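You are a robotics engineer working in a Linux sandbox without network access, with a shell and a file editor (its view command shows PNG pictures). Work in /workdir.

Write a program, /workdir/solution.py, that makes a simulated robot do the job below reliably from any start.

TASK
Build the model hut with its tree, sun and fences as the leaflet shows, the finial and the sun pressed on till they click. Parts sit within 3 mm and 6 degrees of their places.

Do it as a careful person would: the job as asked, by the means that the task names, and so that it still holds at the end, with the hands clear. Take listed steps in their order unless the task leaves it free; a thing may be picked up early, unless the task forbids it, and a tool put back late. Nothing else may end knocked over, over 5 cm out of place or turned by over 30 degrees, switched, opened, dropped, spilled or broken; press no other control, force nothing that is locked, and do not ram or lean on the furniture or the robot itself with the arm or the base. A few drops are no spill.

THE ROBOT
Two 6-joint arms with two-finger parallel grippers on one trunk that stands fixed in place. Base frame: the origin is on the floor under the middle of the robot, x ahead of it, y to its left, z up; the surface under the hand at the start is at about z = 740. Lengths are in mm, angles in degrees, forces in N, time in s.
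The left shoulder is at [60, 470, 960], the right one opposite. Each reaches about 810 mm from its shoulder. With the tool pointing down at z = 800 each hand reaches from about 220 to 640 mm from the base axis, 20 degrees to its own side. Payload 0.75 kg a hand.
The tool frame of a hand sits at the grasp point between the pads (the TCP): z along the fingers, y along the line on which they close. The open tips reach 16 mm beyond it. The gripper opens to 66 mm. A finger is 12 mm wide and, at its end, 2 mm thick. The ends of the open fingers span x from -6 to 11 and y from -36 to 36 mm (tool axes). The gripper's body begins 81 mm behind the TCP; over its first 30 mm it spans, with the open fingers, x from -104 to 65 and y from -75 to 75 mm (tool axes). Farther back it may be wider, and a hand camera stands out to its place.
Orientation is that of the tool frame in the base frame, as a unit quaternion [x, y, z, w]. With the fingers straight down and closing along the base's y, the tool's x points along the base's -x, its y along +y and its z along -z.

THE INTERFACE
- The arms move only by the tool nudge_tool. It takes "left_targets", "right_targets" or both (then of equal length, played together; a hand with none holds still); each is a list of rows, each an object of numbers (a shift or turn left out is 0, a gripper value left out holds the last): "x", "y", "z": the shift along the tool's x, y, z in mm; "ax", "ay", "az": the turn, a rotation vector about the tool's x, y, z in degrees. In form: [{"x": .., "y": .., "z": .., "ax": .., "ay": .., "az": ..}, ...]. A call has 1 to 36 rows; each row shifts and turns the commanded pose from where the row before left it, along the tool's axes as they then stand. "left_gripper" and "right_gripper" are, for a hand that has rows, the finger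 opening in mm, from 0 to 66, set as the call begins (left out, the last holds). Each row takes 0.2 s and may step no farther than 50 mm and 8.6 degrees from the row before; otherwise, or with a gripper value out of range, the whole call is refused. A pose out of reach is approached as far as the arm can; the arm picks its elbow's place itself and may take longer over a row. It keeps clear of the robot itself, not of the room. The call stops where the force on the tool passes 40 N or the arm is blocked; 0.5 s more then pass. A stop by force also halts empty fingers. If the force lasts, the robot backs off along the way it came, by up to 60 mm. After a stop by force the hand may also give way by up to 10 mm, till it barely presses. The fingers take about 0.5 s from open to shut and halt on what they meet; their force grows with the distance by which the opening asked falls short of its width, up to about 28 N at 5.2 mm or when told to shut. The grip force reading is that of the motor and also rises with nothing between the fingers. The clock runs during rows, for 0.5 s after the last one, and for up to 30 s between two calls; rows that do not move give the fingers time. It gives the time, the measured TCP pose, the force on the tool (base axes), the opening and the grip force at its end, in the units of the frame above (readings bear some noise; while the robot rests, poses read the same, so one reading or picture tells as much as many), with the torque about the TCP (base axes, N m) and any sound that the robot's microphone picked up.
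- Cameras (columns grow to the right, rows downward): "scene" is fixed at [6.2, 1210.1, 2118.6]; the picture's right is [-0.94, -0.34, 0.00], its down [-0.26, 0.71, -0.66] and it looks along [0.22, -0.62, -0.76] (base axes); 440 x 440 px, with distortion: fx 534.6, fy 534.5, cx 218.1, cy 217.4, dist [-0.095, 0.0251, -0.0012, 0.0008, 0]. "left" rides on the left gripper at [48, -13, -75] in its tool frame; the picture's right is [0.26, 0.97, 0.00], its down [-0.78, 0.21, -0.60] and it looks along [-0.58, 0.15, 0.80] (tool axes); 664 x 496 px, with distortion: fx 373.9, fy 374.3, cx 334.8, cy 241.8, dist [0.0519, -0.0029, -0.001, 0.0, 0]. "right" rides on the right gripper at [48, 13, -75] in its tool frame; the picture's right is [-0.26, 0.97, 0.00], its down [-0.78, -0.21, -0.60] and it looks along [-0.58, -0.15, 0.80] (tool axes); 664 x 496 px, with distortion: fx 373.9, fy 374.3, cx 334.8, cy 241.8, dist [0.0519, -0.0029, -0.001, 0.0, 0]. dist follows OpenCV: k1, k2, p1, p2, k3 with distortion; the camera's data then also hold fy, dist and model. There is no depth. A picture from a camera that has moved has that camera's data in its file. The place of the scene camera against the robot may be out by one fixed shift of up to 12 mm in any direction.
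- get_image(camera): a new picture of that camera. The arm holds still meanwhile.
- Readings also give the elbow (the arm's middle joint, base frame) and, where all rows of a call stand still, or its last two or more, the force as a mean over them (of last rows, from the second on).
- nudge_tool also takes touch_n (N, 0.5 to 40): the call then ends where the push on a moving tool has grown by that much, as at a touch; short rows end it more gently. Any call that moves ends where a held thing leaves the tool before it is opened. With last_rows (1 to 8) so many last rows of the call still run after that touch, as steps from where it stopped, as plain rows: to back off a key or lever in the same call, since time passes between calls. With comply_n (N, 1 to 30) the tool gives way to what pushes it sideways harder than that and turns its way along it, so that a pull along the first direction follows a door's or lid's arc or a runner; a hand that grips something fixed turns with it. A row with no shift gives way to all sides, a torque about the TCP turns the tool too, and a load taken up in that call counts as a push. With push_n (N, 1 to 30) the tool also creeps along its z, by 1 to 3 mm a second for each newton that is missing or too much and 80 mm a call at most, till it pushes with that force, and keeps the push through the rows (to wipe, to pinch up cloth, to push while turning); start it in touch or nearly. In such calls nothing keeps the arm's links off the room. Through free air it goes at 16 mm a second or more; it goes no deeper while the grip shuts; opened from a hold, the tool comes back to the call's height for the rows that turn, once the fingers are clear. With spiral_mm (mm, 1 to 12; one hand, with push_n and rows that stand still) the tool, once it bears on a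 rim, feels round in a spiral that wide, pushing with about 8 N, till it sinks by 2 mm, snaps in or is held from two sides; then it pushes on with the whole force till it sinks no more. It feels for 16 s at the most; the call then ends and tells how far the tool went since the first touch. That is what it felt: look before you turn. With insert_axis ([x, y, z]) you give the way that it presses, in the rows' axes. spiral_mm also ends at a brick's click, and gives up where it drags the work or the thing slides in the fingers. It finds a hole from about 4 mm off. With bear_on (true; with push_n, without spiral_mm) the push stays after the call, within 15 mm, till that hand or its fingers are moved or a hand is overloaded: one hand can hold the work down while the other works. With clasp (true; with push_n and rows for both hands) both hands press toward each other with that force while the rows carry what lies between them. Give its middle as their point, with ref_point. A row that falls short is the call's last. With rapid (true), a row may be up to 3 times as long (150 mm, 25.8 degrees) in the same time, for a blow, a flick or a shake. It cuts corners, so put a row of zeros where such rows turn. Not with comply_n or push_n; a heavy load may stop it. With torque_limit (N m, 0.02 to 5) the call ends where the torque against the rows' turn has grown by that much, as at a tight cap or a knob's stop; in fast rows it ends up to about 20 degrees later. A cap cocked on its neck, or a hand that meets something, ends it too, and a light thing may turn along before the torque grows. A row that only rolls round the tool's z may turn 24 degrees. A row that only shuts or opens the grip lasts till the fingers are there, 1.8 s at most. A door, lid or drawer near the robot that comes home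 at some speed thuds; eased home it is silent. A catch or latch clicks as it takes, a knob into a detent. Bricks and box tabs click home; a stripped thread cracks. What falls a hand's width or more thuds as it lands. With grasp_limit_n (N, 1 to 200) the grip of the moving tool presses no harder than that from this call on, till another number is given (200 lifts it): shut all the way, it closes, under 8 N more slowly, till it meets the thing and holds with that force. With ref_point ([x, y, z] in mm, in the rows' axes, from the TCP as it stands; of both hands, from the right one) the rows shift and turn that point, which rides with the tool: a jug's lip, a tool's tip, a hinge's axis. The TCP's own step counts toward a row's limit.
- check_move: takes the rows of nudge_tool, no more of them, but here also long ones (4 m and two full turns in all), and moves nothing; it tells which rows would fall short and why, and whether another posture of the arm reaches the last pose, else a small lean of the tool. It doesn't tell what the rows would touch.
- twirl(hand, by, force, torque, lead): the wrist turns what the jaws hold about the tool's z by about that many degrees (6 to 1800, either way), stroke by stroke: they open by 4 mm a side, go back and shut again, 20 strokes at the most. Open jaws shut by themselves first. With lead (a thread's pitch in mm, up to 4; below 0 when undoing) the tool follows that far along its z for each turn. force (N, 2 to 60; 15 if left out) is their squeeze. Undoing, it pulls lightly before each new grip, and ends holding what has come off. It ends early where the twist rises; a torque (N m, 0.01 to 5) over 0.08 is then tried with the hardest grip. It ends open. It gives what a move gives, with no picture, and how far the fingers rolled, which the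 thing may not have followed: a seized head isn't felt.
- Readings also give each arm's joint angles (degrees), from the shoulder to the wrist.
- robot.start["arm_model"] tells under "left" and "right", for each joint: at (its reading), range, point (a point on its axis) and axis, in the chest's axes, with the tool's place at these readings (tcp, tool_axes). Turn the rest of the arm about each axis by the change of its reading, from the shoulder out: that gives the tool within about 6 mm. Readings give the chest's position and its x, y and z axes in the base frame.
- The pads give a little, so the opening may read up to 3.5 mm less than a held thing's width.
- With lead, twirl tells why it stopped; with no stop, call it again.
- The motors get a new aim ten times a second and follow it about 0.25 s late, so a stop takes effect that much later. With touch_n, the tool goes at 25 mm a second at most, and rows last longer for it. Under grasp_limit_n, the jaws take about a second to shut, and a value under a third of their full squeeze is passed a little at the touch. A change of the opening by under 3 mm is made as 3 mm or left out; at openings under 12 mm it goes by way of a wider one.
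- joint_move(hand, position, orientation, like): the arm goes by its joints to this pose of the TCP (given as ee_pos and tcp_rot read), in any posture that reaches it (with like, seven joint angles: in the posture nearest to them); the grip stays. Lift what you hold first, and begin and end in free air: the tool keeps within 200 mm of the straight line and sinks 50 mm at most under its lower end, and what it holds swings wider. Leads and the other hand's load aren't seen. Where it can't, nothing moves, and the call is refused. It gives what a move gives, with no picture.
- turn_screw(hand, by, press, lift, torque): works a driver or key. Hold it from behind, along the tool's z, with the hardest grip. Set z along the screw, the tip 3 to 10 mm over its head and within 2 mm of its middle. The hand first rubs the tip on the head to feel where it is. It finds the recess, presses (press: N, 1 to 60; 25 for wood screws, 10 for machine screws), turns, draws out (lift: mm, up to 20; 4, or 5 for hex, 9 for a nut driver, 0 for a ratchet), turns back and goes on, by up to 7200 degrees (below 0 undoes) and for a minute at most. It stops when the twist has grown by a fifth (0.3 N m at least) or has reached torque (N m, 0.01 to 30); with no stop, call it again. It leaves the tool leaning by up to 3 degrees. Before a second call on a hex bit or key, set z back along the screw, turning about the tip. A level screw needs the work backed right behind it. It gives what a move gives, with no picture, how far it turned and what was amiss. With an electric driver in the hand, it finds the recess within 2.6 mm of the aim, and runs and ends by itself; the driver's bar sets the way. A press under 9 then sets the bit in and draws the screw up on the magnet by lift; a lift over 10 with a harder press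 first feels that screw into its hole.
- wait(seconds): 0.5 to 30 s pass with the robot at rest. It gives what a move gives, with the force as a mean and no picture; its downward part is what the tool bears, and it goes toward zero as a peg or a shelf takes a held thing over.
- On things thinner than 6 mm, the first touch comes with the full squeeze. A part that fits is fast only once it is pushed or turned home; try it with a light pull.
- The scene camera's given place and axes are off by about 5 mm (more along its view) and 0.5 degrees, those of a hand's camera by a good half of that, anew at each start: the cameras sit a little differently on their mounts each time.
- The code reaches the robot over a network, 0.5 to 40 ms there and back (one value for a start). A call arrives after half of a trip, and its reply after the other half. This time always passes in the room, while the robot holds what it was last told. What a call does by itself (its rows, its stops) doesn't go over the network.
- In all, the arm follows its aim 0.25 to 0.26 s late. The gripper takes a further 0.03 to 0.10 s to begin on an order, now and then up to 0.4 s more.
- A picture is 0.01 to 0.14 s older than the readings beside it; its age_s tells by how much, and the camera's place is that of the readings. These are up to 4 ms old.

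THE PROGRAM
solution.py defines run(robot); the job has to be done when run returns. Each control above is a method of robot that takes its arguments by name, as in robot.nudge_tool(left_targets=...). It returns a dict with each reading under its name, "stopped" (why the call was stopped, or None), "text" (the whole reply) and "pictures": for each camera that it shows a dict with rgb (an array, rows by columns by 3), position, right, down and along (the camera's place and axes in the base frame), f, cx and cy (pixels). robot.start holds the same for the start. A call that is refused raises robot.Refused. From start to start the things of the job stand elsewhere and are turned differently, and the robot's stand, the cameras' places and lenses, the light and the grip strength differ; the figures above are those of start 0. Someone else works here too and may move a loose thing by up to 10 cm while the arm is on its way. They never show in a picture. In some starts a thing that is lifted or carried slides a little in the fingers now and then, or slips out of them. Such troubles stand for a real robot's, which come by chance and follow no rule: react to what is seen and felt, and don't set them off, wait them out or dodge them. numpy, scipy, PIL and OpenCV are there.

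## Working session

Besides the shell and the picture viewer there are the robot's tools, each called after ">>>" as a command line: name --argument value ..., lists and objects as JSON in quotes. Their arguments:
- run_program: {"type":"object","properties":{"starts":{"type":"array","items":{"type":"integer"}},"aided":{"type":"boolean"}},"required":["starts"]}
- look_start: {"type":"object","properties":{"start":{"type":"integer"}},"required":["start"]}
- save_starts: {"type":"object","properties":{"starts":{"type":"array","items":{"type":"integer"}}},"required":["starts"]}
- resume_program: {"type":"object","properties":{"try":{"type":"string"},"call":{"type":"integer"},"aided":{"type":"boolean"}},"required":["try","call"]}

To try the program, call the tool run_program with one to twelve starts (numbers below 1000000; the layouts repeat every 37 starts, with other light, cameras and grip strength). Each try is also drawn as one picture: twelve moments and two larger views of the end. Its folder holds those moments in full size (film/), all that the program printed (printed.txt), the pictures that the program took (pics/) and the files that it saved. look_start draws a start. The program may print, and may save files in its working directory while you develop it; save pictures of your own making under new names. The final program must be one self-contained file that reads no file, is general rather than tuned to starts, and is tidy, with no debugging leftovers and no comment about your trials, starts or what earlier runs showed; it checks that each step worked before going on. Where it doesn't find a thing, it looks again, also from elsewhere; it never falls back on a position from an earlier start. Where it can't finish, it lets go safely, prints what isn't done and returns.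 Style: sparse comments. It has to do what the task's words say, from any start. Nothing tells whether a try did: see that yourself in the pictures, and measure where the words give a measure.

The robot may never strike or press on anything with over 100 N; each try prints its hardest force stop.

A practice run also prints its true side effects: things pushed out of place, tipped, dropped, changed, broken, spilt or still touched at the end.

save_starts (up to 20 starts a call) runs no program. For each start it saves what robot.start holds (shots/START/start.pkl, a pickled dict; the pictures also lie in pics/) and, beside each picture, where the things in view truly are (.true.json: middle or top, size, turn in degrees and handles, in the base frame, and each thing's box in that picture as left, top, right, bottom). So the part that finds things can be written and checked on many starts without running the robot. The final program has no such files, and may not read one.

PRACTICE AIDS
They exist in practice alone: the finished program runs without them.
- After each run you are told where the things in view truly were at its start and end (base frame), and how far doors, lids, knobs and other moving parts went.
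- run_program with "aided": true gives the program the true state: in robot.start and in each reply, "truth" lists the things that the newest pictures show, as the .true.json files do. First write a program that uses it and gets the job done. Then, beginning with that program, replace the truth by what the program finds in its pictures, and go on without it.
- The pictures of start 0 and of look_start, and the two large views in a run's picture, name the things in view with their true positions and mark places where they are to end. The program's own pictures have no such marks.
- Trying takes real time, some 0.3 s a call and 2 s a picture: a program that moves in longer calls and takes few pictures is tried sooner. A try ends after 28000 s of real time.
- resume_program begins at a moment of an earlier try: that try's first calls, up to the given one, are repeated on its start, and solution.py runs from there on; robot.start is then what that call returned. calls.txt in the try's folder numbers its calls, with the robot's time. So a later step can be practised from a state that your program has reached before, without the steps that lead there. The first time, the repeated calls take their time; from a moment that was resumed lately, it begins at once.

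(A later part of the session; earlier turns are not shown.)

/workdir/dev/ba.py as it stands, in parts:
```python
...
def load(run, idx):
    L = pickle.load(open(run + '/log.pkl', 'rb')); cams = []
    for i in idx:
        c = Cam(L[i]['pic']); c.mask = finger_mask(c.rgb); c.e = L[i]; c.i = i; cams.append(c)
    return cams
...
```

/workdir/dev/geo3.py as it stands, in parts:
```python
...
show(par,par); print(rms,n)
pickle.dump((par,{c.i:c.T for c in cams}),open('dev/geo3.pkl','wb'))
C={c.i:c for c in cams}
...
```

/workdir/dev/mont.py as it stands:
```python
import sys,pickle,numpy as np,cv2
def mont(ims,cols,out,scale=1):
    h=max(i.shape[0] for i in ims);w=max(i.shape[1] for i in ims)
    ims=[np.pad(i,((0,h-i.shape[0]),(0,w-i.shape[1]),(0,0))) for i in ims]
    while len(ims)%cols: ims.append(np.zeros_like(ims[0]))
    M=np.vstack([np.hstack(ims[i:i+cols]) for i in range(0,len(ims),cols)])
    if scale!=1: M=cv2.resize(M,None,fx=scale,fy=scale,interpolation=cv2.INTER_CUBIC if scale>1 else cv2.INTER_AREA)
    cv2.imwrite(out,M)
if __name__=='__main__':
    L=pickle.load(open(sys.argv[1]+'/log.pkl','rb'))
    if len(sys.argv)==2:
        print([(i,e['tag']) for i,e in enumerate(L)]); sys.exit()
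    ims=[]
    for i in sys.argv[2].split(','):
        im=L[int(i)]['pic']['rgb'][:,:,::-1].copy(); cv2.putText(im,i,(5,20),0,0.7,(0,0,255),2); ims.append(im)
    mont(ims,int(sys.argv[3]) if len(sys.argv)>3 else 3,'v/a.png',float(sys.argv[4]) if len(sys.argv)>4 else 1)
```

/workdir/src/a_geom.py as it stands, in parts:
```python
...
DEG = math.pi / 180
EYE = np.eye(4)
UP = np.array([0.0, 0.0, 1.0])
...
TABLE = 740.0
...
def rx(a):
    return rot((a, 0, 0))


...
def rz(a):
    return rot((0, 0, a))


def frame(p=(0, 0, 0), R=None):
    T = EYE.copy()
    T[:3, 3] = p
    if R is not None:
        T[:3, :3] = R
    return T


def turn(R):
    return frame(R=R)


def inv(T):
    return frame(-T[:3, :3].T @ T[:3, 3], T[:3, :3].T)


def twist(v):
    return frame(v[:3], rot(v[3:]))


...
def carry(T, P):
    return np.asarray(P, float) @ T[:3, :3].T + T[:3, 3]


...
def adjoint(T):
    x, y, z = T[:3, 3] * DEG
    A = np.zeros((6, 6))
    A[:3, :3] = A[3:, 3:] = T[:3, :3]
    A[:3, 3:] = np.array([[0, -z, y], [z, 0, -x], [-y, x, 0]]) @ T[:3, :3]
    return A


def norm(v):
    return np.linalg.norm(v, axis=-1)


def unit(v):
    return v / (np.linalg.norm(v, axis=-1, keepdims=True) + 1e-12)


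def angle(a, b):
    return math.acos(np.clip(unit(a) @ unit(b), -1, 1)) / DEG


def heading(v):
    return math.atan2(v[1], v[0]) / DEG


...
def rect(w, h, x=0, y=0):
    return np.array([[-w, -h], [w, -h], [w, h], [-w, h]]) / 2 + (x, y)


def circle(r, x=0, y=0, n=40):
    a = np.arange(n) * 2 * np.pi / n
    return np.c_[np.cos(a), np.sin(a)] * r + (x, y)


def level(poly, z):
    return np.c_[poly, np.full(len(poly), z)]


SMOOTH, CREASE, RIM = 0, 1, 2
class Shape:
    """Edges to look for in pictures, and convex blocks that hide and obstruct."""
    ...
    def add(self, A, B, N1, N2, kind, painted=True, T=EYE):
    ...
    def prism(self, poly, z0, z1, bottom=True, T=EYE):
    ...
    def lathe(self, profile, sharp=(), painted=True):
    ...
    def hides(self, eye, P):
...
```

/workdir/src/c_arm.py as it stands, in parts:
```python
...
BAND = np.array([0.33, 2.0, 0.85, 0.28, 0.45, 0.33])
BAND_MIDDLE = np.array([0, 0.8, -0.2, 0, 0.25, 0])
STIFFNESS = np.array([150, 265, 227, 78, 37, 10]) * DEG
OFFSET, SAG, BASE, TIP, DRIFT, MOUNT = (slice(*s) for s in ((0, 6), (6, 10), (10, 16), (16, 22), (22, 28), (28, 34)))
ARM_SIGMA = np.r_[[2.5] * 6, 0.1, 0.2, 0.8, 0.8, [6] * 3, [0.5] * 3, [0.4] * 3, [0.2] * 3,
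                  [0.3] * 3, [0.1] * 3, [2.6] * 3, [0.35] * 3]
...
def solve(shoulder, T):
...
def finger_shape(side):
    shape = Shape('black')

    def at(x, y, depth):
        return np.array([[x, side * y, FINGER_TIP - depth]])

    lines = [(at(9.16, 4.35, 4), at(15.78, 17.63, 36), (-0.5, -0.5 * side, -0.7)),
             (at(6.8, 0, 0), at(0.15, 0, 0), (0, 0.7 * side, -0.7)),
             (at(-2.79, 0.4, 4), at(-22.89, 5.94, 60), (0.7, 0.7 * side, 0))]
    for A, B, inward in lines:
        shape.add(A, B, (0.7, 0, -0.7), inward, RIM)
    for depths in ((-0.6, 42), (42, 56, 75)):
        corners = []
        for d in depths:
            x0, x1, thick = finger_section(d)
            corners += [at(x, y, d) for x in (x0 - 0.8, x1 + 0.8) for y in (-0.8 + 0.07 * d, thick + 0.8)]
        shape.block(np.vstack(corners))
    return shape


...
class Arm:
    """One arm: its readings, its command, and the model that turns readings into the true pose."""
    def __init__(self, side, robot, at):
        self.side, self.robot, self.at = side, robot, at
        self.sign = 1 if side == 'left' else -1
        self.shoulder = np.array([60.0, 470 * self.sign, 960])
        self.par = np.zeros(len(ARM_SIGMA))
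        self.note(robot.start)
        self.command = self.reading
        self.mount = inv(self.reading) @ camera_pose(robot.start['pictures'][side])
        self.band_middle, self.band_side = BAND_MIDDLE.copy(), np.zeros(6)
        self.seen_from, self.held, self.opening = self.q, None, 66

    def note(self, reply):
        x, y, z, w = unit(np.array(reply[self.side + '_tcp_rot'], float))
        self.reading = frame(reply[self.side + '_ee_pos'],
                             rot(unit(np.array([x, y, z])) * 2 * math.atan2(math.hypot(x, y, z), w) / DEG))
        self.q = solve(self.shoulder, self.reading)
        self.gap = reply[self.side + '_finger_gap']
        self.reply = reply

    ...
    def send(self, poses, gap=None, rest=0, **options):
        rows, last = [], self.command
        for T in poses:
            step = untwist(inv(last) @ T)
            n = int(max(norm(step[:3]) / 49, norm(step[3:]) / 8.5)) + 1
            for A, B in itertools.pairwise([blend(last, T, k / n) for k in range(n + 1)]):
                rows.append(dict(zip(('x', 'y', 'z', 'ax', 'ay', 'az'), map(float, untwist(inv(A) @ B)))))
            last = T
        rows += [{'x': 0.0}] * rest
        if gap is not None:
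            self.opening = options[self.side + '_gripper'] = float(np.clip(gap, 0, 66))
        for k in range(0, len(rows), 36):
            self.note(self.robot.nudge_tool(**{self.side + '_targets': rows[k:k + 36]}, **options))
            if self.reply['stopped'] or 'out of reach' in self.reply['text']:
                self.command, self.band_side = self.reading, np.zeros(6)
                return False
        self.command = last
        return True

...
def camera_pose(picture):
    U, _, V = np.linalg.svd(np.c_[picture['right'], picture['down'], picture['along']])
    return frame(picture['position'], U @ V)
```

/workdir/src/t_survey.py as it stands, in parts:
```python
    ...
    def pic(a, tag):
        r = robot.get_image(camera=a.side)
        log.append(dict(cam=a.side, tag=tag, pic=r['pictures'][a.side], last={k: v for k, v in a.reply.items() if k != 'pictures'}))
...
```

View /workdir/v/a.png

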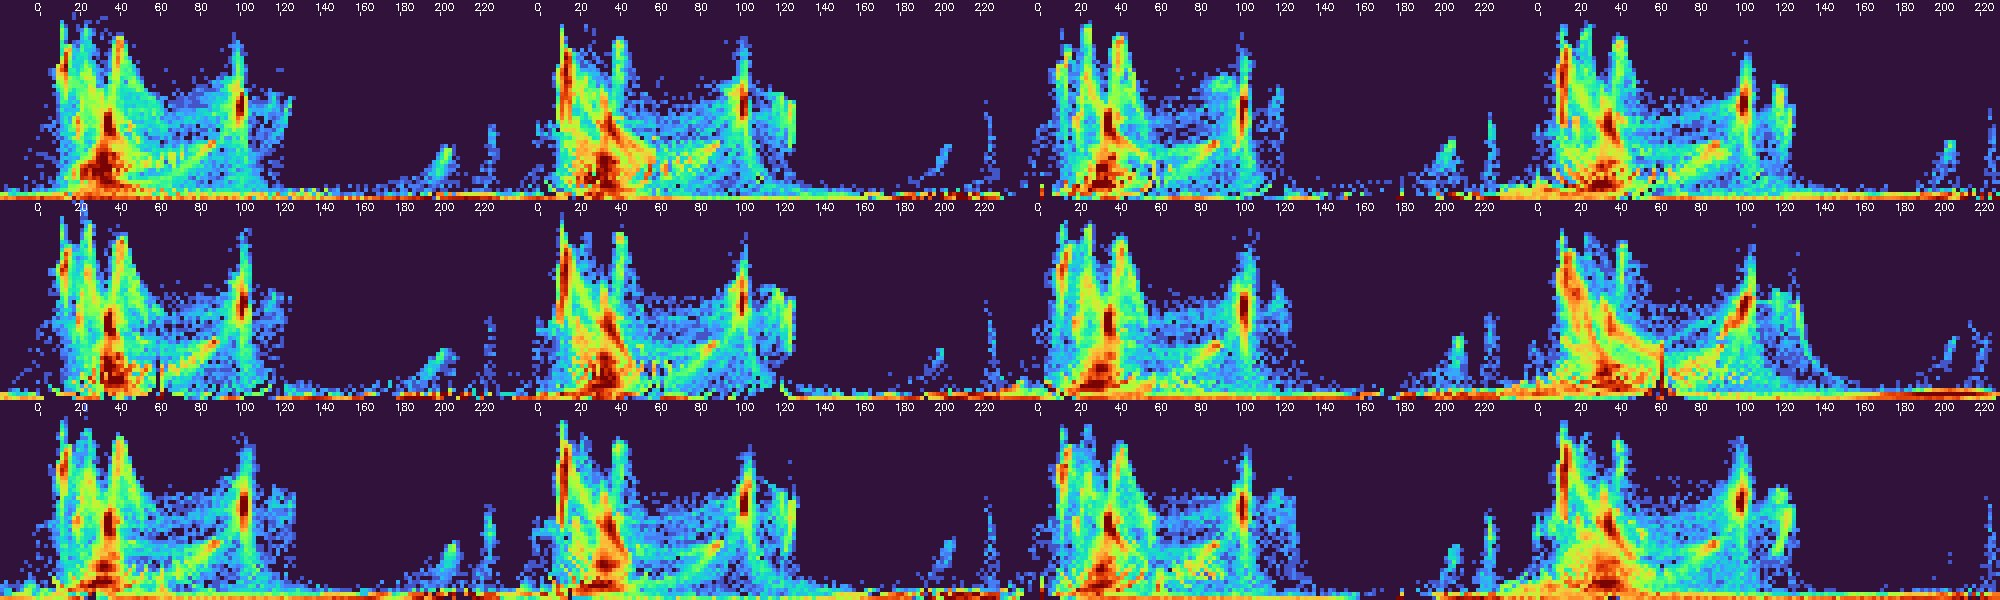

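```bash
cd /workdir; python3 - <<'E'
import pickle
p,_=pickle.load(open('dev/geo3.pkl','rb')); print({k:round(float(v),1) for k,v in p.items() if k[0] in 'LMSKCFG'})
s=open('src/c_arm.py').read()
s=s.replace("""    lines = [(at(9.16, 4.35, 4), at(15.78, 17.63, 36), (-0.5, -0.5 * side, -0.7)),
             (at(6.8, 0, 0), at(0.15, 0, 0), (0, 0.7 * side, -0.7)),
             (at(-2.79, 0.4, 4), at(-22.89, 5.94, 60), (0.7, 0.7 * side, 0))]
    for A, B, inward in lines:
        shape.add(A, B, (0.7, 0, -0.7), inward, RIM)
""","""    lines = [(at(9.16, 4.35, 4), at(15.78, 17.63, 36), (0.5, 0.5 * side, 0.7)),
             (at(6.8, 0, 0), at(0.15, 0, 0), (0, -0.7 * side, 0.7)),
             (at(-2.79, 0.4, 4), at(-22.89, 5.94, 60), (-0.7, -0.7 * side, 0))]
    facing = np.array([9, 0, -9])
    for A, B, outward in lines:
        shape.add(A, B, outward + facing, outward - facing, SMOOTH)
""")
s=s.replace("""            self.note(self.robot.nudge_tool(**{self.side + '_targets': rows[k:k + 36]}, **options))
""","""            self.note(self.robot.nudge_tool(**{self.side + '_targets': rows[k:k + 36]}, **options))
            self.other.note(self.reply)
""")
s=s.replace("self.seen_from, self.held, self.opening = self.q, None, 66","self.seen_from, self.held, self.opening, self.other = self.q, None, 66, None\n        self.balance = np.ones(3, np.float32)")
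s=s.replace("BAND_MIDDLE = np.array([0, 0.8, -0.2, 0, 0.25, 0])","BAND_MIDDLE = np.array([0, 0.5, 0, 0, 0.15, 0])")
open('src/c_arm.py','w').write(s)
E
cat > src/b_parts.py <<'E'
# ---------------------------------------------------------------- the kit

HUT = np.array([-22.0, 18.0])
POLE_AT, TREE_AT = (-128, 72), (108, 40)
STAND = turn(rx(90))


def cap(r, z0, z1, n=6):
    centre = (z1 ** 2 - r ** 2 - z0 ** 2) / (2 * (z1 - z0))
    radius = math.hypot(r, z0 - centre)
    a = np.linspace(math.asin((z0 - centre) / radius), np.pi / 2, n)
    return list(np.c_[radius * np.cos(a), centre + radius * np.sin(a)])


def peg(r, z0, z1, bevel=1.0):
    return [(r, z0), (r, z1 - bevel), (r - bevel, z1), (0, z1)]


def lawn_shape():
    shape = Shape('lawn').prism(rect(300, 200), -26, 0, bottom=False)
    for a in (-1, 1):
        for b in (-1, 1):
            shape.outline(rect(20.8, 20.8, *(HUT + (42 * a, 42 * b))), 0, hole=True)
        shape.outline(rect(62.8, 6.8, HUT[0] + 56 * a, -80), 0, hole=True)
    shape.outline(circle(6.4, *POLE_AT), 0, hole=True).outline(circle(9.4, *TREE_AT), 0, hole=True)
    path = np.array([(21.3, -98.2), (12.7, -60.3), (10.3, -27.9)])
    return shape.outline(np.r_[path, path[::-1] * (-1, 1)] + (HUT[0], 0), 0.2)


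def post_shape():
    h, g, d = 10, 3.6, 5
    outline = [(-h, -h), (-g, -h), (-g, -d), (g, -d), (g, -h), (h, -h), (h, -g), (d, -g), (d, g), (h, g), (h, h), (-h, h)]
    return Shape('brown').prism(np.array(outline), 0, 82)


def wall_shape():
    return Shape('yellow').prism(rect(73, 6), 0, 69)


def fence_shape():
    return Shape('white').prism(rect(62, 6), 0, 45)


def turned(colour, profile, sharp=()):
    return Shape(colour).lathe(profile, sharp)


class Kind:
    def __init__(self, name, shape, turns):
        self.name, self.shape, self.turns = name, shape, turns


LAWN = Kind('lawn', lawn_shape(), 1)
TRAY = Kind('tray', Shape('wood').prism(rect(300, 250), -18, 0, bottom=False), 2)
POST = Kind('post', post_shape(), 1)
PLAIN_WALL = Kind('plain wall', wall_shape(), 2)
DOOR_WALL = Kind('door wall', wall_shape(), 2)
WINDOW_WALL = Kind('window wall', wall_shape(), 2)
FENCE = Kind('fence', fence_shape(), 2)
LARGE_ROOF = Kind('large roof', turned('red', [(0, 0), (76, 0), (71.2, 22), (0, 22)], (1, 2)).lathe(peg(18.6, 22, 37), (2,)), 0)
MEDIUM_ROOF = Kind('medium roof', turned('red', [(0, 0), (70.6, 0), (52.1, 22.5), (0, 22.5)], (1, 2)).lathe(peg(11.5, 22.5, 37), (2,)), 0)
SMALL_ROOF = Kind('small roof', turned('red', [(0, 0)] + cap(51.6, 0, 21), (1,)).lathe(peg(6.1, 20, 35), (2,)), 0)
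FINIAL = Kind('finial', turned('cream', [(0, 0), (11, 0), (12.2, 6), (12.2, 12), (11, 17), (8, 22), (3, 25.5), (0, 26)]), 0)
POLE = Kind('pole', turned('blue', [(0, 0), (6, 0), (6, 138), (0, 138)], (2,)).lathe(peg(3.5, 138, 150), painted=False), 0)
TRUNK = Kind('trunk', turned('brown', [(0, 0), (9, 0), (9, 74), (0, 74)], (2,)).lathe(peg(5, 74, 111), painted=False), 0)
LARGE_CROWN = Kind('large crown', turned('leaf', [(0, 0), (24, 0), (27, 3), (28, 8), (27.5, 13), (24, 18), (16, 22), (0, 22)])
                   .outline(circle(5.4), 22, hole=True).outline(circle(5.4), 0, -1, hole=True), 0)
SMALL_CROWN = Kind('small crown', turned('leaf', [(0, 0), (17, 0), (20, 3), (21, 8), (19.5, 14), (15, 20), (7, 25.5), (0, 27)])
                   .outline(circle(5.4), 0, -1, hole=True), 0)
SUN = Kind('sun', turned('orange', [(0, 0)] + cap(9, 0, 34, 12), (1,)).outline(circle(3.9), 0, -1, hole=True), 0)

# Where the kit's trays keep each part: kind, tray, place on the tray, yaw.
PACKING = ([(POST, 'left', (-108, y, -10), 0) for y in (-84, -28, 28, 84)]
           + [(PLAIN_WALL, 'left', (105, y, -10), 90) for y in (-55, 55)]
           + [(DOOR_WALL, 'left', (30, 55, -10), 90), (WINDOW_WALL, 'left', (30, -55, -10), 90)]
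           + [(FENCE, 'left', (-42, y, -10), 90) for y in (-55, 55)]
           + [(POLE, 'left', (67.5, 0, -12), 0), (SUN, 'left', (-4, 0, 0), 0),
              (LARGE_ROOF, 'right', (74.6, 46.6, 0), 0), (MEDIUM_ROOF, 'right', (-79.9, 54.6, 0), 0),
              (SMALL_ROOF, 'right', (-97.4, -73.4, 0), 0), (FINIAL, 'right', (-7.6, -51.7, 0), 0),
              (TRUNK, 'right', (-7.6, -99.9, -12), 0), (LARGE_CROWN, 'right', (50.5, -87.9, 0), 0),
              (SMALL_CROWN, 'right', (110, -88, 0), 0)])


E
cat > src/d_vision.py <<'E'
# ---------------------------------------------------------------- pictures

# Hue from and to, saturation from and to, brightness from and to (the table being 1).
COLOURS = {'lawn': (75, 113, 0.28, 1, 0.15, 9), 'leaf': (110, 160, 0.22, 1, 0.15, 9), 'red': (-12, 19, 0.22, 1, 0.4, 9),
           'brown': (8, 29, 0.27, 0.9, 0.17, 1.6), 'orange': (17, 34, 0.52, 1, 0.7, 9), 'wood': (26, 60, 0.24, 0.58, 0.6, 9),
           'yellow': (34, 60, 0.53, 1, 0.45, 9), 'blue': (180, 218, 0.11, 0.7, 0.5, 9), 'white': (-60, 300, 0, 0.17, 1.15, 9),
           'cream': (20, 70, 0.05, 0.3, 1.0, 9), 'grey': (-60, 300, 0, 0.17, 0.5, 1.35), 'black': (-60, 300, 0, 0.4, 0, 0.62)}
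FINGERS = {side: finger_shape(side) for side in (-1, 1)}


class Picture:
    def __init__(self, arm, data):
        self.arm, self.rgb, self.gap = arm, data['rgb'], arm.gap
        self.q = solve(arm.shoulder, camera_pose(data) @ inv(arm.mount))
        self.smooth = cv2.GaussianBlur(self.rgb.astype(np.float32), (0, 0), 0.6)
        self.focal = np.array([data['f'], data.get('fy', data['f'])])
        self.centre = np.array([data['cx'], data['cy']])
        self.distortion = np.array(data.get('dist', [0] * 5), float)
        self.size = np.array(self.rgb.shape[1::-1])
        self.hsv, self.masks = None, {}

    def pose(self):
        return self.arm.pose(self.q) @ self.arm.eye()

    def pixels(self, P):
        z = np.maximum(P[:, 2], 1)
        x, y = P[:, 0] / z, P[:, 1] / z
        r2 = np.minimum(x * x + y * y, 2.5)
        k1, k2, p1, p2, _ = self.distortion
        k = 1 + r2 * (k1 + k2 * r2)
        return np.c_[x * k + 2 * p1 * x * y + p2 * (r2 + 2 * x * x),
                     y * k + p1 * (r2 + 2 * y * y) + 2 * p2 * x * y] * self.focal + self.centre

    def project(self, P):
        return self.pixels(carry(inv(self.pose()), P))

    def inside(self, uv, margin=4):
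        return ((uv > margin) & (uv < self.size - 1 - margin)).all(1)

    def ground(self, uv, z):
        K = np.array([[self.focal[0], 0, self.centre[0]], [0, self.focal[1], self.centre[1]], [0, 0, 1]])
        flat = cv2.undistortPoints(np.asarray(uv, float).reshape(-1, 1, 2), K, self.distortion).reshape(-1, 2)
        T = self.pose()
        rays = level(flat, 1) @ T[:3, :3].T
        return T[:3, 3] + rays * ((z - T[2, 3]) / np.minimum(rays[:, 2], -1e-3))[:, None]

    def table_colour(self):
        uv = np.mgrid[4:self.size[0]:8, 4:self.size[1]:8].reshape(2, -1).T
        P, rgb = self.ground(uv, TABLE), self.smooth[uv[:, 1], uv[:, 0]]
        top = rgb.max(1)
        plain = (P[:, 0] > 320) & (P[:, 0] < 950) & (np.abs(P[:, 1]) < 680) & (top > 72) & (top < 200) & (np.ptp(rgb, axis=1) < 0.2 * top)
        return rgb[plain]

    def mask(self, colour):
        if self.hsv is None:
            table = self.table_colour()
            grey = np.median(table[:, 1]) if len(table) > 150 else 130
            self.hsv = cv2.cvtColor(cv2.blur(self.smooth, (2, 2), anchor=(0, 0))[:, :] * 0 + cv2.GaussianBlur(self.smooth, (0, 0), 0.6)
                                    / self.arm.balance / np.float32(np.clip(grey, 100, 160)), cv2.COLOR_RGB2HSV)
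            self.hsv[..., 0] = (self.hsv[..., 0] + 60) % 360 - 60
        if colour not in self.masks:
            limits = COLOURS[colour]
            self.masks[colour] = cv2.inRange(self.hsv, np.array(limits[::2], float), np.array(limits[1::2], float)) // 255
        return self.masks[colour]

    def fingers(self):
        eye = inv(self.arm.eye())
        return [(FINGERS[side], eye @ frame((0, side * self.gap / 2, 0))) for side in (-1, 1)]

    def profiles(self, image, uv, normal, offsets):
        along = np.c_[-normal[:, 1], normal[:, 0]]
        return sum(cv2.remap(image, ((uv + k * along)[:, None] + offsets[None, :, None] * normal[:, None]).astype(np.float32),
                             None, cv2.INTER_CUBIC, borderMode=cv2.BORDER_REPLICATE) for k in (-1, 0, 1)) / 3

    def sharp_edges(self, marks, reach):
        """For each mark, how far along its normal the nearest strong edge lies (nan for none)."""
        offsets = np.arange(-reach - 1, reach + 1.01, 0.5)
        colour = self.profiles(self.smooth, marks.uv, marks.normal, offsets)
        change = colour[:, 2:] - colour[:, :-2]
        strength = np.where((marks.kind == RIM)[:, None] & (change.sum(2) > 0), 0, norm(change))
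        offsets, middle = offsets[1:-1], strength[:, 1:-1]
        peak = (middle >= strength[:, :-2]) & (middle > strength[:, 2:]) & (middle > 5)
        score = np.where(peak, middle ** 0.7 * np.exp(-0.5 * (offsets[1:-1] / (0.7 * reach)) ** 2), 0)
        k, i = score.argmax(1) + 1, np.arange(len(score))
        a, b, c = strength[i, k - 1], strength[i, k], strength[i, k + 1]
        return np.where(score.max(1) > 0, offsets[k] + 0.25 * (a - c) / np.minimum(a - 2 * b + c, -1e-6), np.nan)

    def colour_edges(self, marks, colour, reach):
        """The same for the place where the colour ends, which can be told from much farther off."""
        offsets = np.arange(-int(reach) - 3.5, int(reach) + 4)
        total = np.cumsum(self.profiles(self.mask(colour).astype(np.float32), marks.uv, marks.normal, offsets), 1)
        drop = (2 * total[:, 3:-3] - total[:, :-6] - total[:, 6:]) / 3
        offsets = offsets[3:-3] + 0.5
        score = np.where(drop > 0.55, drop * np.exp(-0.5 * (offsets / (0.8 * reach)) ** 2), 0)
        return np.where((score.max(1) > 0) & marks.outline & marks.painted, offsets[score.argmax(1)], np.nan)


class Marks:
    """Points along the edges of a shape that a picture should show; T takes the shape into the camera's frame."""

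    def __init__(self, picture, shape, T, screens, spacing=4):
        E = shape.edges
        to_eye = unit(inv(T)[:3, 3] - E[:, :3])
        f1, f2 = (to_eye * E[:, 6:9]).sum(1), (to_eye * E[:, 9:12]).sum(1)
        outline = ((f1 > 0) != (f2 > 0)) & (E[:, 12] != RIM)
        shown = np.where(E[:, 12] == RIM, f1 > 0.15, outline | ((E[:, 12] == CREASE) & (f1 > 0)))
        e = np.flatnonzero(shown & (E[:, :3] @ T[2, :3] + T[2, 3] > 15) & (E[:, 3:6] @ T[2, :3] + T[2, 3] > 15))
        length = np.minimum(norm(picture.pixels(carry(T, E[e, :3])) - picture.pixels(carry(T, E[e, 3:6]))), 600) + 1e-9
        total = np.r_[0, np.cumsum(length)]
        at = np.arange(spacing / 2, total[-1], spacing)
        k = np.searchsorted(total, at) - 1
        share, e, length = (at - total[k]) / length[k], e[k], length[k]
        local = E[e, :3] + share[:, None] * (E[e, 3:6] - E[e, :3])
        P = carry(T, local)
        uv = picture.pixels(P)
        keep = picture.inside(uv) & ((length < 12) | (np.minimum(share, 1 - share) * length > 1.5))
        for screen, S in screens:
            if keep.any():
                back = inv(S)
                keep[keep] = ~screen.hides(back[:3, 3], carry(back, P[keep]))
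        e, P, self.local, self.uv = e[keep], P[keep], local[keep], uv[keep]
        self.kind, self.outline, self.painted = E[e, 12], outline[e], E[e, 13] > 0
        gradient = np.stack([(picture.pixels(P + 0.01 * T[:3, k]) - self.uv) / 0.01 for k in range(3)], 2)
        along = unit(np.einsum('nij,nj->ni', gradient, E[e, 3:6] - E[e, :3]))
        normal = np.c_[along[:, 1], -along[:, 0]]
        outward = np.where((self.kind == RIM)[:, None], E[e, 9:12], E[e, 6:9] + E[e, 9:12])
        self.normal = normal * np.where(np.einsum('ni,nij,nj->n', normal, gradient, outward) < 0, -1, 1)[:, None]
        pull = np.einsum('ni,nij->nj', self.normal, gradient)
        self.rows = np.c_[pull, np.cross(self.local, pull) * DEG]
        self.count = len(e)

    def support(self, picture, colour):
        """How well the picture bears the marks out, from 0 to 1."""
        hit = np.abs(picture.sharp_edges(self, 2)) < 1.0
        edges = np.average(hit, weights=np.where(self.outline | (self.kind == RIM), 1, 0.3))
        inner = (self.uv - 2.5 * self.normal)[self.outline & self.painted].round().astype(int)
        paint = picture.mask(colour)[inner[:, 1], inner[:, 0]].mean() if len(inner) > 8 else 1
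        return edges * min(1, 0.3 + 1.4 * paint)


# ---------------------------------------------------------------- the world

FLAT = np.array([1, 1, 0, 0, 0, 1.0])
MODEL_ERROR = np.diag(np.r_[[0.1] * 3, [0.06] * 3] ** 2)
SEEN = 0.45


class Body:
    def __init__(self, kind, at=None, parent=None, T=None):
        self.kind, self.shape, self.at, self.parent, self.T = kind, kind.shape, at, parent, T
        self.placed = False

    def pose(self):
        return self.T if self.parent is None else self.parent.pose() @ self.T

    def jacobian(self, size):
        J = np.zeros((6, size)) if self.parent is None else self.parent.jacobian(size)
        if self.at:
            J[:, self.at] += adjoint(self.pose())
        return J


class World:
    """A Kalman filter over the errors of both arms and the poses of all things, fed with edges from pictures."""

    def __init__(self, robot):
        n = len(ARM_SIGMA)
        self.arms = [Arm(side, robot, slice(k * n, (k + 1) * n)) for k, side in enumerate(('left', 'right'))]
        self.arms[0].other, self.arms[1].other = self.arms[1], self.arms[0]
        kinds = [LAWN, TRAY, TRAY] + [entry[0] for entry in PACKING]
        self.bodies = [Body(kind, slice(2 * n + 6 * k, 2 * n + 6 * k + 6)) for k, kind in enumerate(kinds)]
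        self.lawn, self.parts = self.bodies[0], self.bodies[3:]
        self.trays = {'left': self.bodies[1], 'right': self.bodies[2]}
        self.size = 2 * n + 6 * len(kinds)
        self.cov = np.diag(np.r_[ARM_SIGMA, ARM_SIGMA, np.zeros(6 * len(kinds))] ** 2)
        self.leaflet = None

    def known(self):
        return [b for b in self.bodies if b.T is not None]

    def put(self, body, T, sigma, parent=None, axes=None):
        """Sets a body's pose afresh; sigma is about its own axes, or about those of the frame axes."""
        body.parent, body.T = parent, T if parent is None else inv(parent.pose()) @ T
        self.cov[body.at, :] = self.cov[:, body.at] = 0
        self.loosen(body, sigma, axes)

    def loosen(self, body, sigma, axes=None):
        A = np.eye(6) if axes is None else adjoint(inv(body.pose()) @ axes)
        self.cov[body.at, body.at] += A @ np.diag(np.square(sigma)) @ A.T

    def spread(self, body, other=None):
        """Standard deviations of a body's pose in its own axes, against another body or arm."""
        J = body.jacobian(self.size) - (0 if other is None else other.jacobian(self.size))
        J = adjoint(inv(body.pose())) @ J
        return np.sqrt(np.maximum(np.diag(J @ self.cov @ J.T), 0))

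    def save(self):
        return [a.par.copy() for a in self.arms], [(b.parent, b.T) for b in self.bodies], self.cov.copy()

    def restore(self, saved, shift=None):
        for arm, par in zip(self.arms, saved[0]):
            arm.par = par + (0 if shift is None else shift[arm.at])
        for body, (parent, T) in zip(self.bodies, saved[1]):
            body.parent, body.T = parent, T if shift is None or T is None else T @ twist(shift[body.at])
        self.cov = saved[2].copy()

    def drift(self, arm, q):
        keep = math.exp(-norm(q - arm.seen_from) / 30)
        at = slice(arm.at.start + DRIFT.start, arm.at.start + DRIFT.stop)
        self.cov[at, :] *= keep
        self.cov[:, at] *= keep
        self.cov[at, at] += np.diag((1 - keep ** 2) * ARM_SIGMA[DRIFT] ** 2)
        arm.par[DRIFT] *= keep
        arm.seen_from = q

    def screens(self, picture, without=()):
        back = inv(picture.pose())
        return [(b.shape, back @ b.pose()) for b in self.known() if b not in without] + picture.fingers()

    def marks(self, picture, body, screens=None):
        screens = self.screens(picture) if screens is None else screens
        T = inv(picture.pose()) @ body.pose()
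        direction = unit(carry(T, body.shape.middle))
        half = math.asin(min(1, body.shape.radius / norm(carry(T, body.shape.middle)))) / DEG
        near = []
        for shape, S in screens:
            middle = carry(S, shape.middle)
            if norm(middle) < shape.radius or angle(middle, direction) < half + math.asin(shape.radius / norm(middle)) / DEG:
                near.append((shape, S))
        return Marks(picture, body.shape, T, near if body.at else [])

    def sightings(self, picture, bodies):
        arm = picture.arm
        camera = arm.jacobian(self.size, picture.q)
        camera[:, arm.at.start + MOUNT.start:arm.at.start + MOUNT.stop] = adjoint(picture.pose())
        screens = self.screens(picture)
        for body in bodies:
            marks = self.marks(picture, body, screens)
            if marks.count >= 10:
                yield body, marks, adjoint(inv(body.pose())) @ (body.jacobian(self.size) - camera)

    def align(self, picture, bodies):
        saved, shift, gain = self.save(), np.zeros(self.size), np.eye(self.size)
        doubt = {}
        for body, marks, J in self.sightings(picture, bodies):
            doubt[body] = 3 * np.percentile(np.sqrt(np.abs((marks.rows @ (J @ self.cov @ J.T) * marks.rows).sum(1))), 80)
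        for limit in (55, 36, 24, 15, 9, 6, 4, 3, 2, 2):
            if not doubt or limit > max(3, 1.5 * max(doubt.values())):
                continue
            terms = []
            for body, marks, J in self.sightings(picture, doubt):
                reach = max(2, min(limit, math.ceil(doubt[body])))
                offset = picture.sharp_edges(marks, reach) if reach <= 4 else picture.colour_edges(marks, body.shape.colour, reach)
                found = np.isfinite(offset)
                terms.append((marks.rows[found], offset[found] + marks.rows[found] @ (J @ shift), J, reach))
            for scale in (1, 0.5, 0.25, 0.25):
                H, g = np.zeros((self.size, self.size)), np.zeros(self.size)
                for rows, offset, J, reach in terms:
                    weight = 1 / (1 + ((offset - rows @ (J @ shift)) / (scale * reach)) ** 2) / max(0.7, reach / 2.5) ** 2
                    h = rows.T @ (rows * weight[:, None])
                    soften = np.linalg.inv(np.eye(6) + h @ MODEL_ERROR)
                    H += J.T @ soften @ h @ J
                    g += J.T @ soften @ rows.T @ (weight * offset)
                gain = np.eye(self.size) + saved[2] @ H
                shift = np.linalg.solve(gain, saved[2] @ g)
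            self.restore(saved, shift)
        cov = np.linalg.solve(gain, saved[2])
        self.cov = (cov + cov.T) / 2
        return {body: marks.support(picture, body.shape.colour) for body, marks, _ in self.sightings(picture, doubt)}

    def update(self, picture, bodies):
        """Fits the bodies to the picture, leaving out those that it does not bear out; gives each one's support."""
        self.drift(picture.arm, picture.q)
        saved, bodies, support = self.save(), [b for b in bodies if b.T is not None], {}
        while bodies:
            result = self.align(picture, bodies)
            support.update(result)
            good = [b for b in result if result[b] >= SEEN]
            if len(good) == len(result):
                break
            self.restore(saved)
            bodies = good
        return support

    def see_fingers(self, picture):
        arm = picture.arm
        now, arm.q = arm.q, picture.q
        fingers = [Body(Kind('finger', FINGERS[side], 1), None, arm, frame((0, side * picture.gap / 2, 0))) for side in (-1, 1)]
        support = self.update(picture, fingers)
        arm.q = now
        return min(support.values(), default=0) >= SEEN

    def attempt(self, picture, body, T, sigma, parent=None, axes=None):
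        """Tries a guess at a body's pose against a picture; gives the support and the state that goes with it."""
        saved = self.save()
        self.put(body, T, sigma, parent, axes)
        support = self.align(picture, [body]).get(body, 0)
        result = self.save()
        self.restore(saved)
        return support, result

    def plan_view(self, pictures, z, colours):
        """Votes of the pictures over a 4 mm grid at height z: the sum of the weights of the colours seen there."""
        grid = np.mgrid[150:800:4, -800:800:4]
        P, votes, count = level(grid.reshape(2, -1).T, z), 0, 1e-3
        for picture in pictures:
            uv = picture.project(P).round().astype(int)
            inside = picture.inside(uv, 0)
            u, v = uv[inside].T
            vote, seen = np.zeros((2, len(P)))
            seen[inside] = 1 - picture.mask('black')[v, u]
            vote[inside] = sum(weight * picture.mask(colour)[v, u].astype(float) for colour, weight in colours.items()) - 1
            votes, count = votes + vote * seen, count + seen
        return (votes / count).reshape(grid.shape[1:]).astype(np.float32), grid

    def find_board(self, body, pictures, z, colours, yaws, side=0):
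        votes, grid = self.plan_view(pictures, z, colours)
        half = body.shape.points.max(0)[:2]
        patch = np.mgrid[-232:233:4, -232:233:4].transpose(1, 2, 0)
        best = (-np.inf,)
        for yaw in yaws:
            outside = (np.abs(patch @ rz(yaw)[:2, :2]) - half).max(2)
            template = np.where(outside < 0, 1, np.where(outside < 24, -1, 0)).astype(np.float32)
            score = cv2.filter2D(votes, -1, template, borderType=cv2.BORDER_CONSTANT) - 1e4 * (grid[1] * side < -0)
            at = np.unravel_index(score.argmax(), score.shape)
            best = max(best, (score[at], grid[0][at], grid[1][at], yaw))
        guesses = [frame((best[1], best[2], z), rz(best[3] + half_turn)) for half_turn in (0, 180)[:3 - body.kind.turns]]
        doubt = 8 + 3 * self.spread(Body(body.kind, None, pictures[0].arm, EYE))[3:].max()
        results = [self.attempt(picture, body, T, FLAT * (doubt, doubt, 0, 0, 0, 4)) for T in guesses for picture in pictures
                   if picture.inside(picture.project(T[None, :3, 3]), 20).all()]
        support, state = max(results, key=lambda r: r[0], default=(0, None))
        if support >= SEEN + 0.1:
            self.restore(state)
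        return support >= SEEN + 0.1

    def find_lawn(self, pictures):
        return self.find_board(self.lawn, pictures, TABLE + 26, {'lawn': 2}, range(0, 180, 5))

    def find_tray(self, side, pictures):
        colours = {'wood': 2, 'yellow': 1.2, 'red': 1.2, 'leaf': 1.2, 'brown': 0.6}
        return self.find_board(self.trays[side], pictures, TABLE + 18, colours, range(-30, 31, 3), 1 if side == 'left' else -1)


E
sed -i 's/cv2.blur(self.smooth, (2, 2), anchor=(0, 0))\[:, :\] \* 0 + //; s/grid\[1\] \* side < -0/grid[1] * side < 0/' src/d_vision.py
cat > dev/lib.py <<'E'
import sys,pickle,glob,time,os; sys.path.insert(0,'/workdir/dev')
from mont import mont
for f in sorted(glob.glob('/workdir/src/[a-s]_*.py')): exec(compile(open(f).read(),f,'exec'))
np.set_printoptions(precision=2,suppress=True,linewidth=200)
class Fake:
    def __init__(s,start): s.start=start
def overlay(w,pic,bodies=None,scale=1,crop=None):
    im=cv2.resize(pic.rgb[:,:,::-1],None,fx=scale,fy=scale,interpolation=cv2.INTER_CUBIC)
    for b in (w.known() if bodies is None else bodies):
        for u,v in (w.marks(pic,b).uv+.5)*scale-.5: cv2.circle(im,(int(round(u*4)),int(round(v*4))),3,(255,0,255),-1,cv2.LINE_AA,2)
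    return im if crop is None else im[crop[1]*scale:crop[3]*scale,crop[0]*scale:crop[2]*scale]
def names(sup): return ' '.join('%s:%.2f'%(b.kind.name,v) for b,v in sup.items())
def pose_str(T): return '%s yaw %.1f tilt %.1f'%(T[:3,3].round(1),heading(T[:3,0]),angle(T[:3,2],UP))
E
cat > dev/t1.py <<'E'
from lib import *
par,X=pickle.load(open('dev/fing.pkl','rb'))
k=2
for s in range(1,37):
    d=pickle.load(open(f'shots/{s}/start.pkl','rb')); w=World(Fake(d)); out=[]
    for a in w.arms:
        t=time.time(); p=Picture(a,d['pictures'][a.side]); ok=w.see_fingers(p)
        e=a.eye()[:3,3]-a.mount[:3,3]-X[k,:3]; k+=1
        if not ok or norm(e)>.7: print(s,a.side,ok,e,a.par[MOUNT])
print(time.time()-t, np.sqrt(np.diag(w.cov)[a.at][MOUNT]))
E
python3 dev/t1.py
```

```text
{'Lx': 534.4, 'Ly': -150.6, 'Lr0': 76.0, 'Lr1': 71.2, 'Lb': 1.3, 'Lh': 20.5, 'Lk': 18.6, 'Lt': 34.6, 'Mx': 380.5, 'My': -134.5, 'Mr0': 70.6, 'Mr1': 52.1, 'Mb': 1.7, 'Mh': 22.5, 'Mk': 11.5, 'Mt': 36.5, 'Sx': 340.7, 'Sy': -323.9, 'Sz': 773.3, 'Sa': 18.2, 'Sb': -0.9, 'Sr': 51.6, 'Sh': 20.8, 'Sk': 6.3, 'St': 34.0, 'Kx': 444.6, 'Ky': -292.6, 'Kr': 8.9, 'Kh': 73.7, 'Kp': 5.0, 'Kt': 110.7, 'Cx': 503.4, 'Cy': -283.6, 'C0': 26.0, 'C1': 26.8, 'C2': 27.6, 'C3': 27.9, 'C4': 27.7, 'C5': 16.0, 'Ch': 20.8, 'Cr': 5.3, 'Fx': 447.2, 'Fy': -244.4, 'F0': 12.0, 'F1': 12.1, 'F2': 12.4, 'F3': 10.2, 'F4': 6.8, 'F5': 2.4, 'Fh': 26.2, 'Gx': 663.0, 'Gy': -203.4, 'G0': 18.4, 'G1': 20.3, 'G2': 21.0, 'G3': 20.4, 'G4': 17.8, 'G5': 12.8, 'Gh': 26.1}
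1 left True [ 6.29  0.83 -1.18] [ 2.01 -3.09  0.28 -0.13  0.04 -0.05]
17 right True [-1.33 -3.11 11.23] [ 0.52 -3.15 12.47  0.07 -0.13 -0.04]
23 right True [ 3.12 -0.08  1.3 ] [-0.76 -4.78 -1.53  0.09  0.08  0.06]
25 right True [ 5.26 -1.87  3.43] [-3.13 -3.99 -1.3   0.37 -0.11 -0.04]
30 right True [ 5.74 -1.35 -6.57] [-4.89 -1.71 -3.69 -0.1  -0.16 -0.14]
33 right True [-1.36 -3.2   5.13] [-2.64  1.28  4.47 -0.37 -0.26  0.05]
35 left True [1.98 4.92 0.28] [ 4.9  -0.3   1.17  0.02  0.36  0.14]
35 right True [-1.55 -3.61  5.74] [-3.59  1.28  3.73 -0.21 -0.13  0.12]
0.12246513366699219 [0.27 0.19 0.27 0.1  0.15 0.08]
```

```bash
cd /workdir; cat > dev/t1b.py <<'E'
from lib import *
ims=[]
for s,side in ((1,0),(17,1),(23,1),(25,1),(30,1),(35,0)):
    d=pickle.load(open(f'shots/{s}/start.pkl','rb')); w=World(Fake(d)); a=w.arms[side]
    p=Picture(a,d['pictures'][a.side]); ok=w.see_fingers(p)
    F=[Body(Kind('finger', FINGERS[k], 1), None, a, frame((0, k * p.gap / 2, 0))) for k in (-1, 1)]
    im=overlay(w,p,F); im[p.mask('black')>0]//=np.array([1,1,1],np.uint8); c=cv2.Canny(p.mask('black')*255,50,100)>0; im[c]=(0,255,255)
    print([round(w.marks(p,f).support(p,'black'),2) for f in F]); ims.append(im)
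mont(ims,3,'v/a.png')
E
python3 dev/t1b.py
```

```text
[np.float64(1.0), np.float64(1.0)]
[np.float64(0.6), np.float64(0.63)]
[np.float64(0.94), np.float64(0.98)]
[np.float64(0.99), np.float64(0.99)]
[np.float64(0.99), np.float64(0.99)]
[np.float64(0.98), np.float64(1.0)]
```

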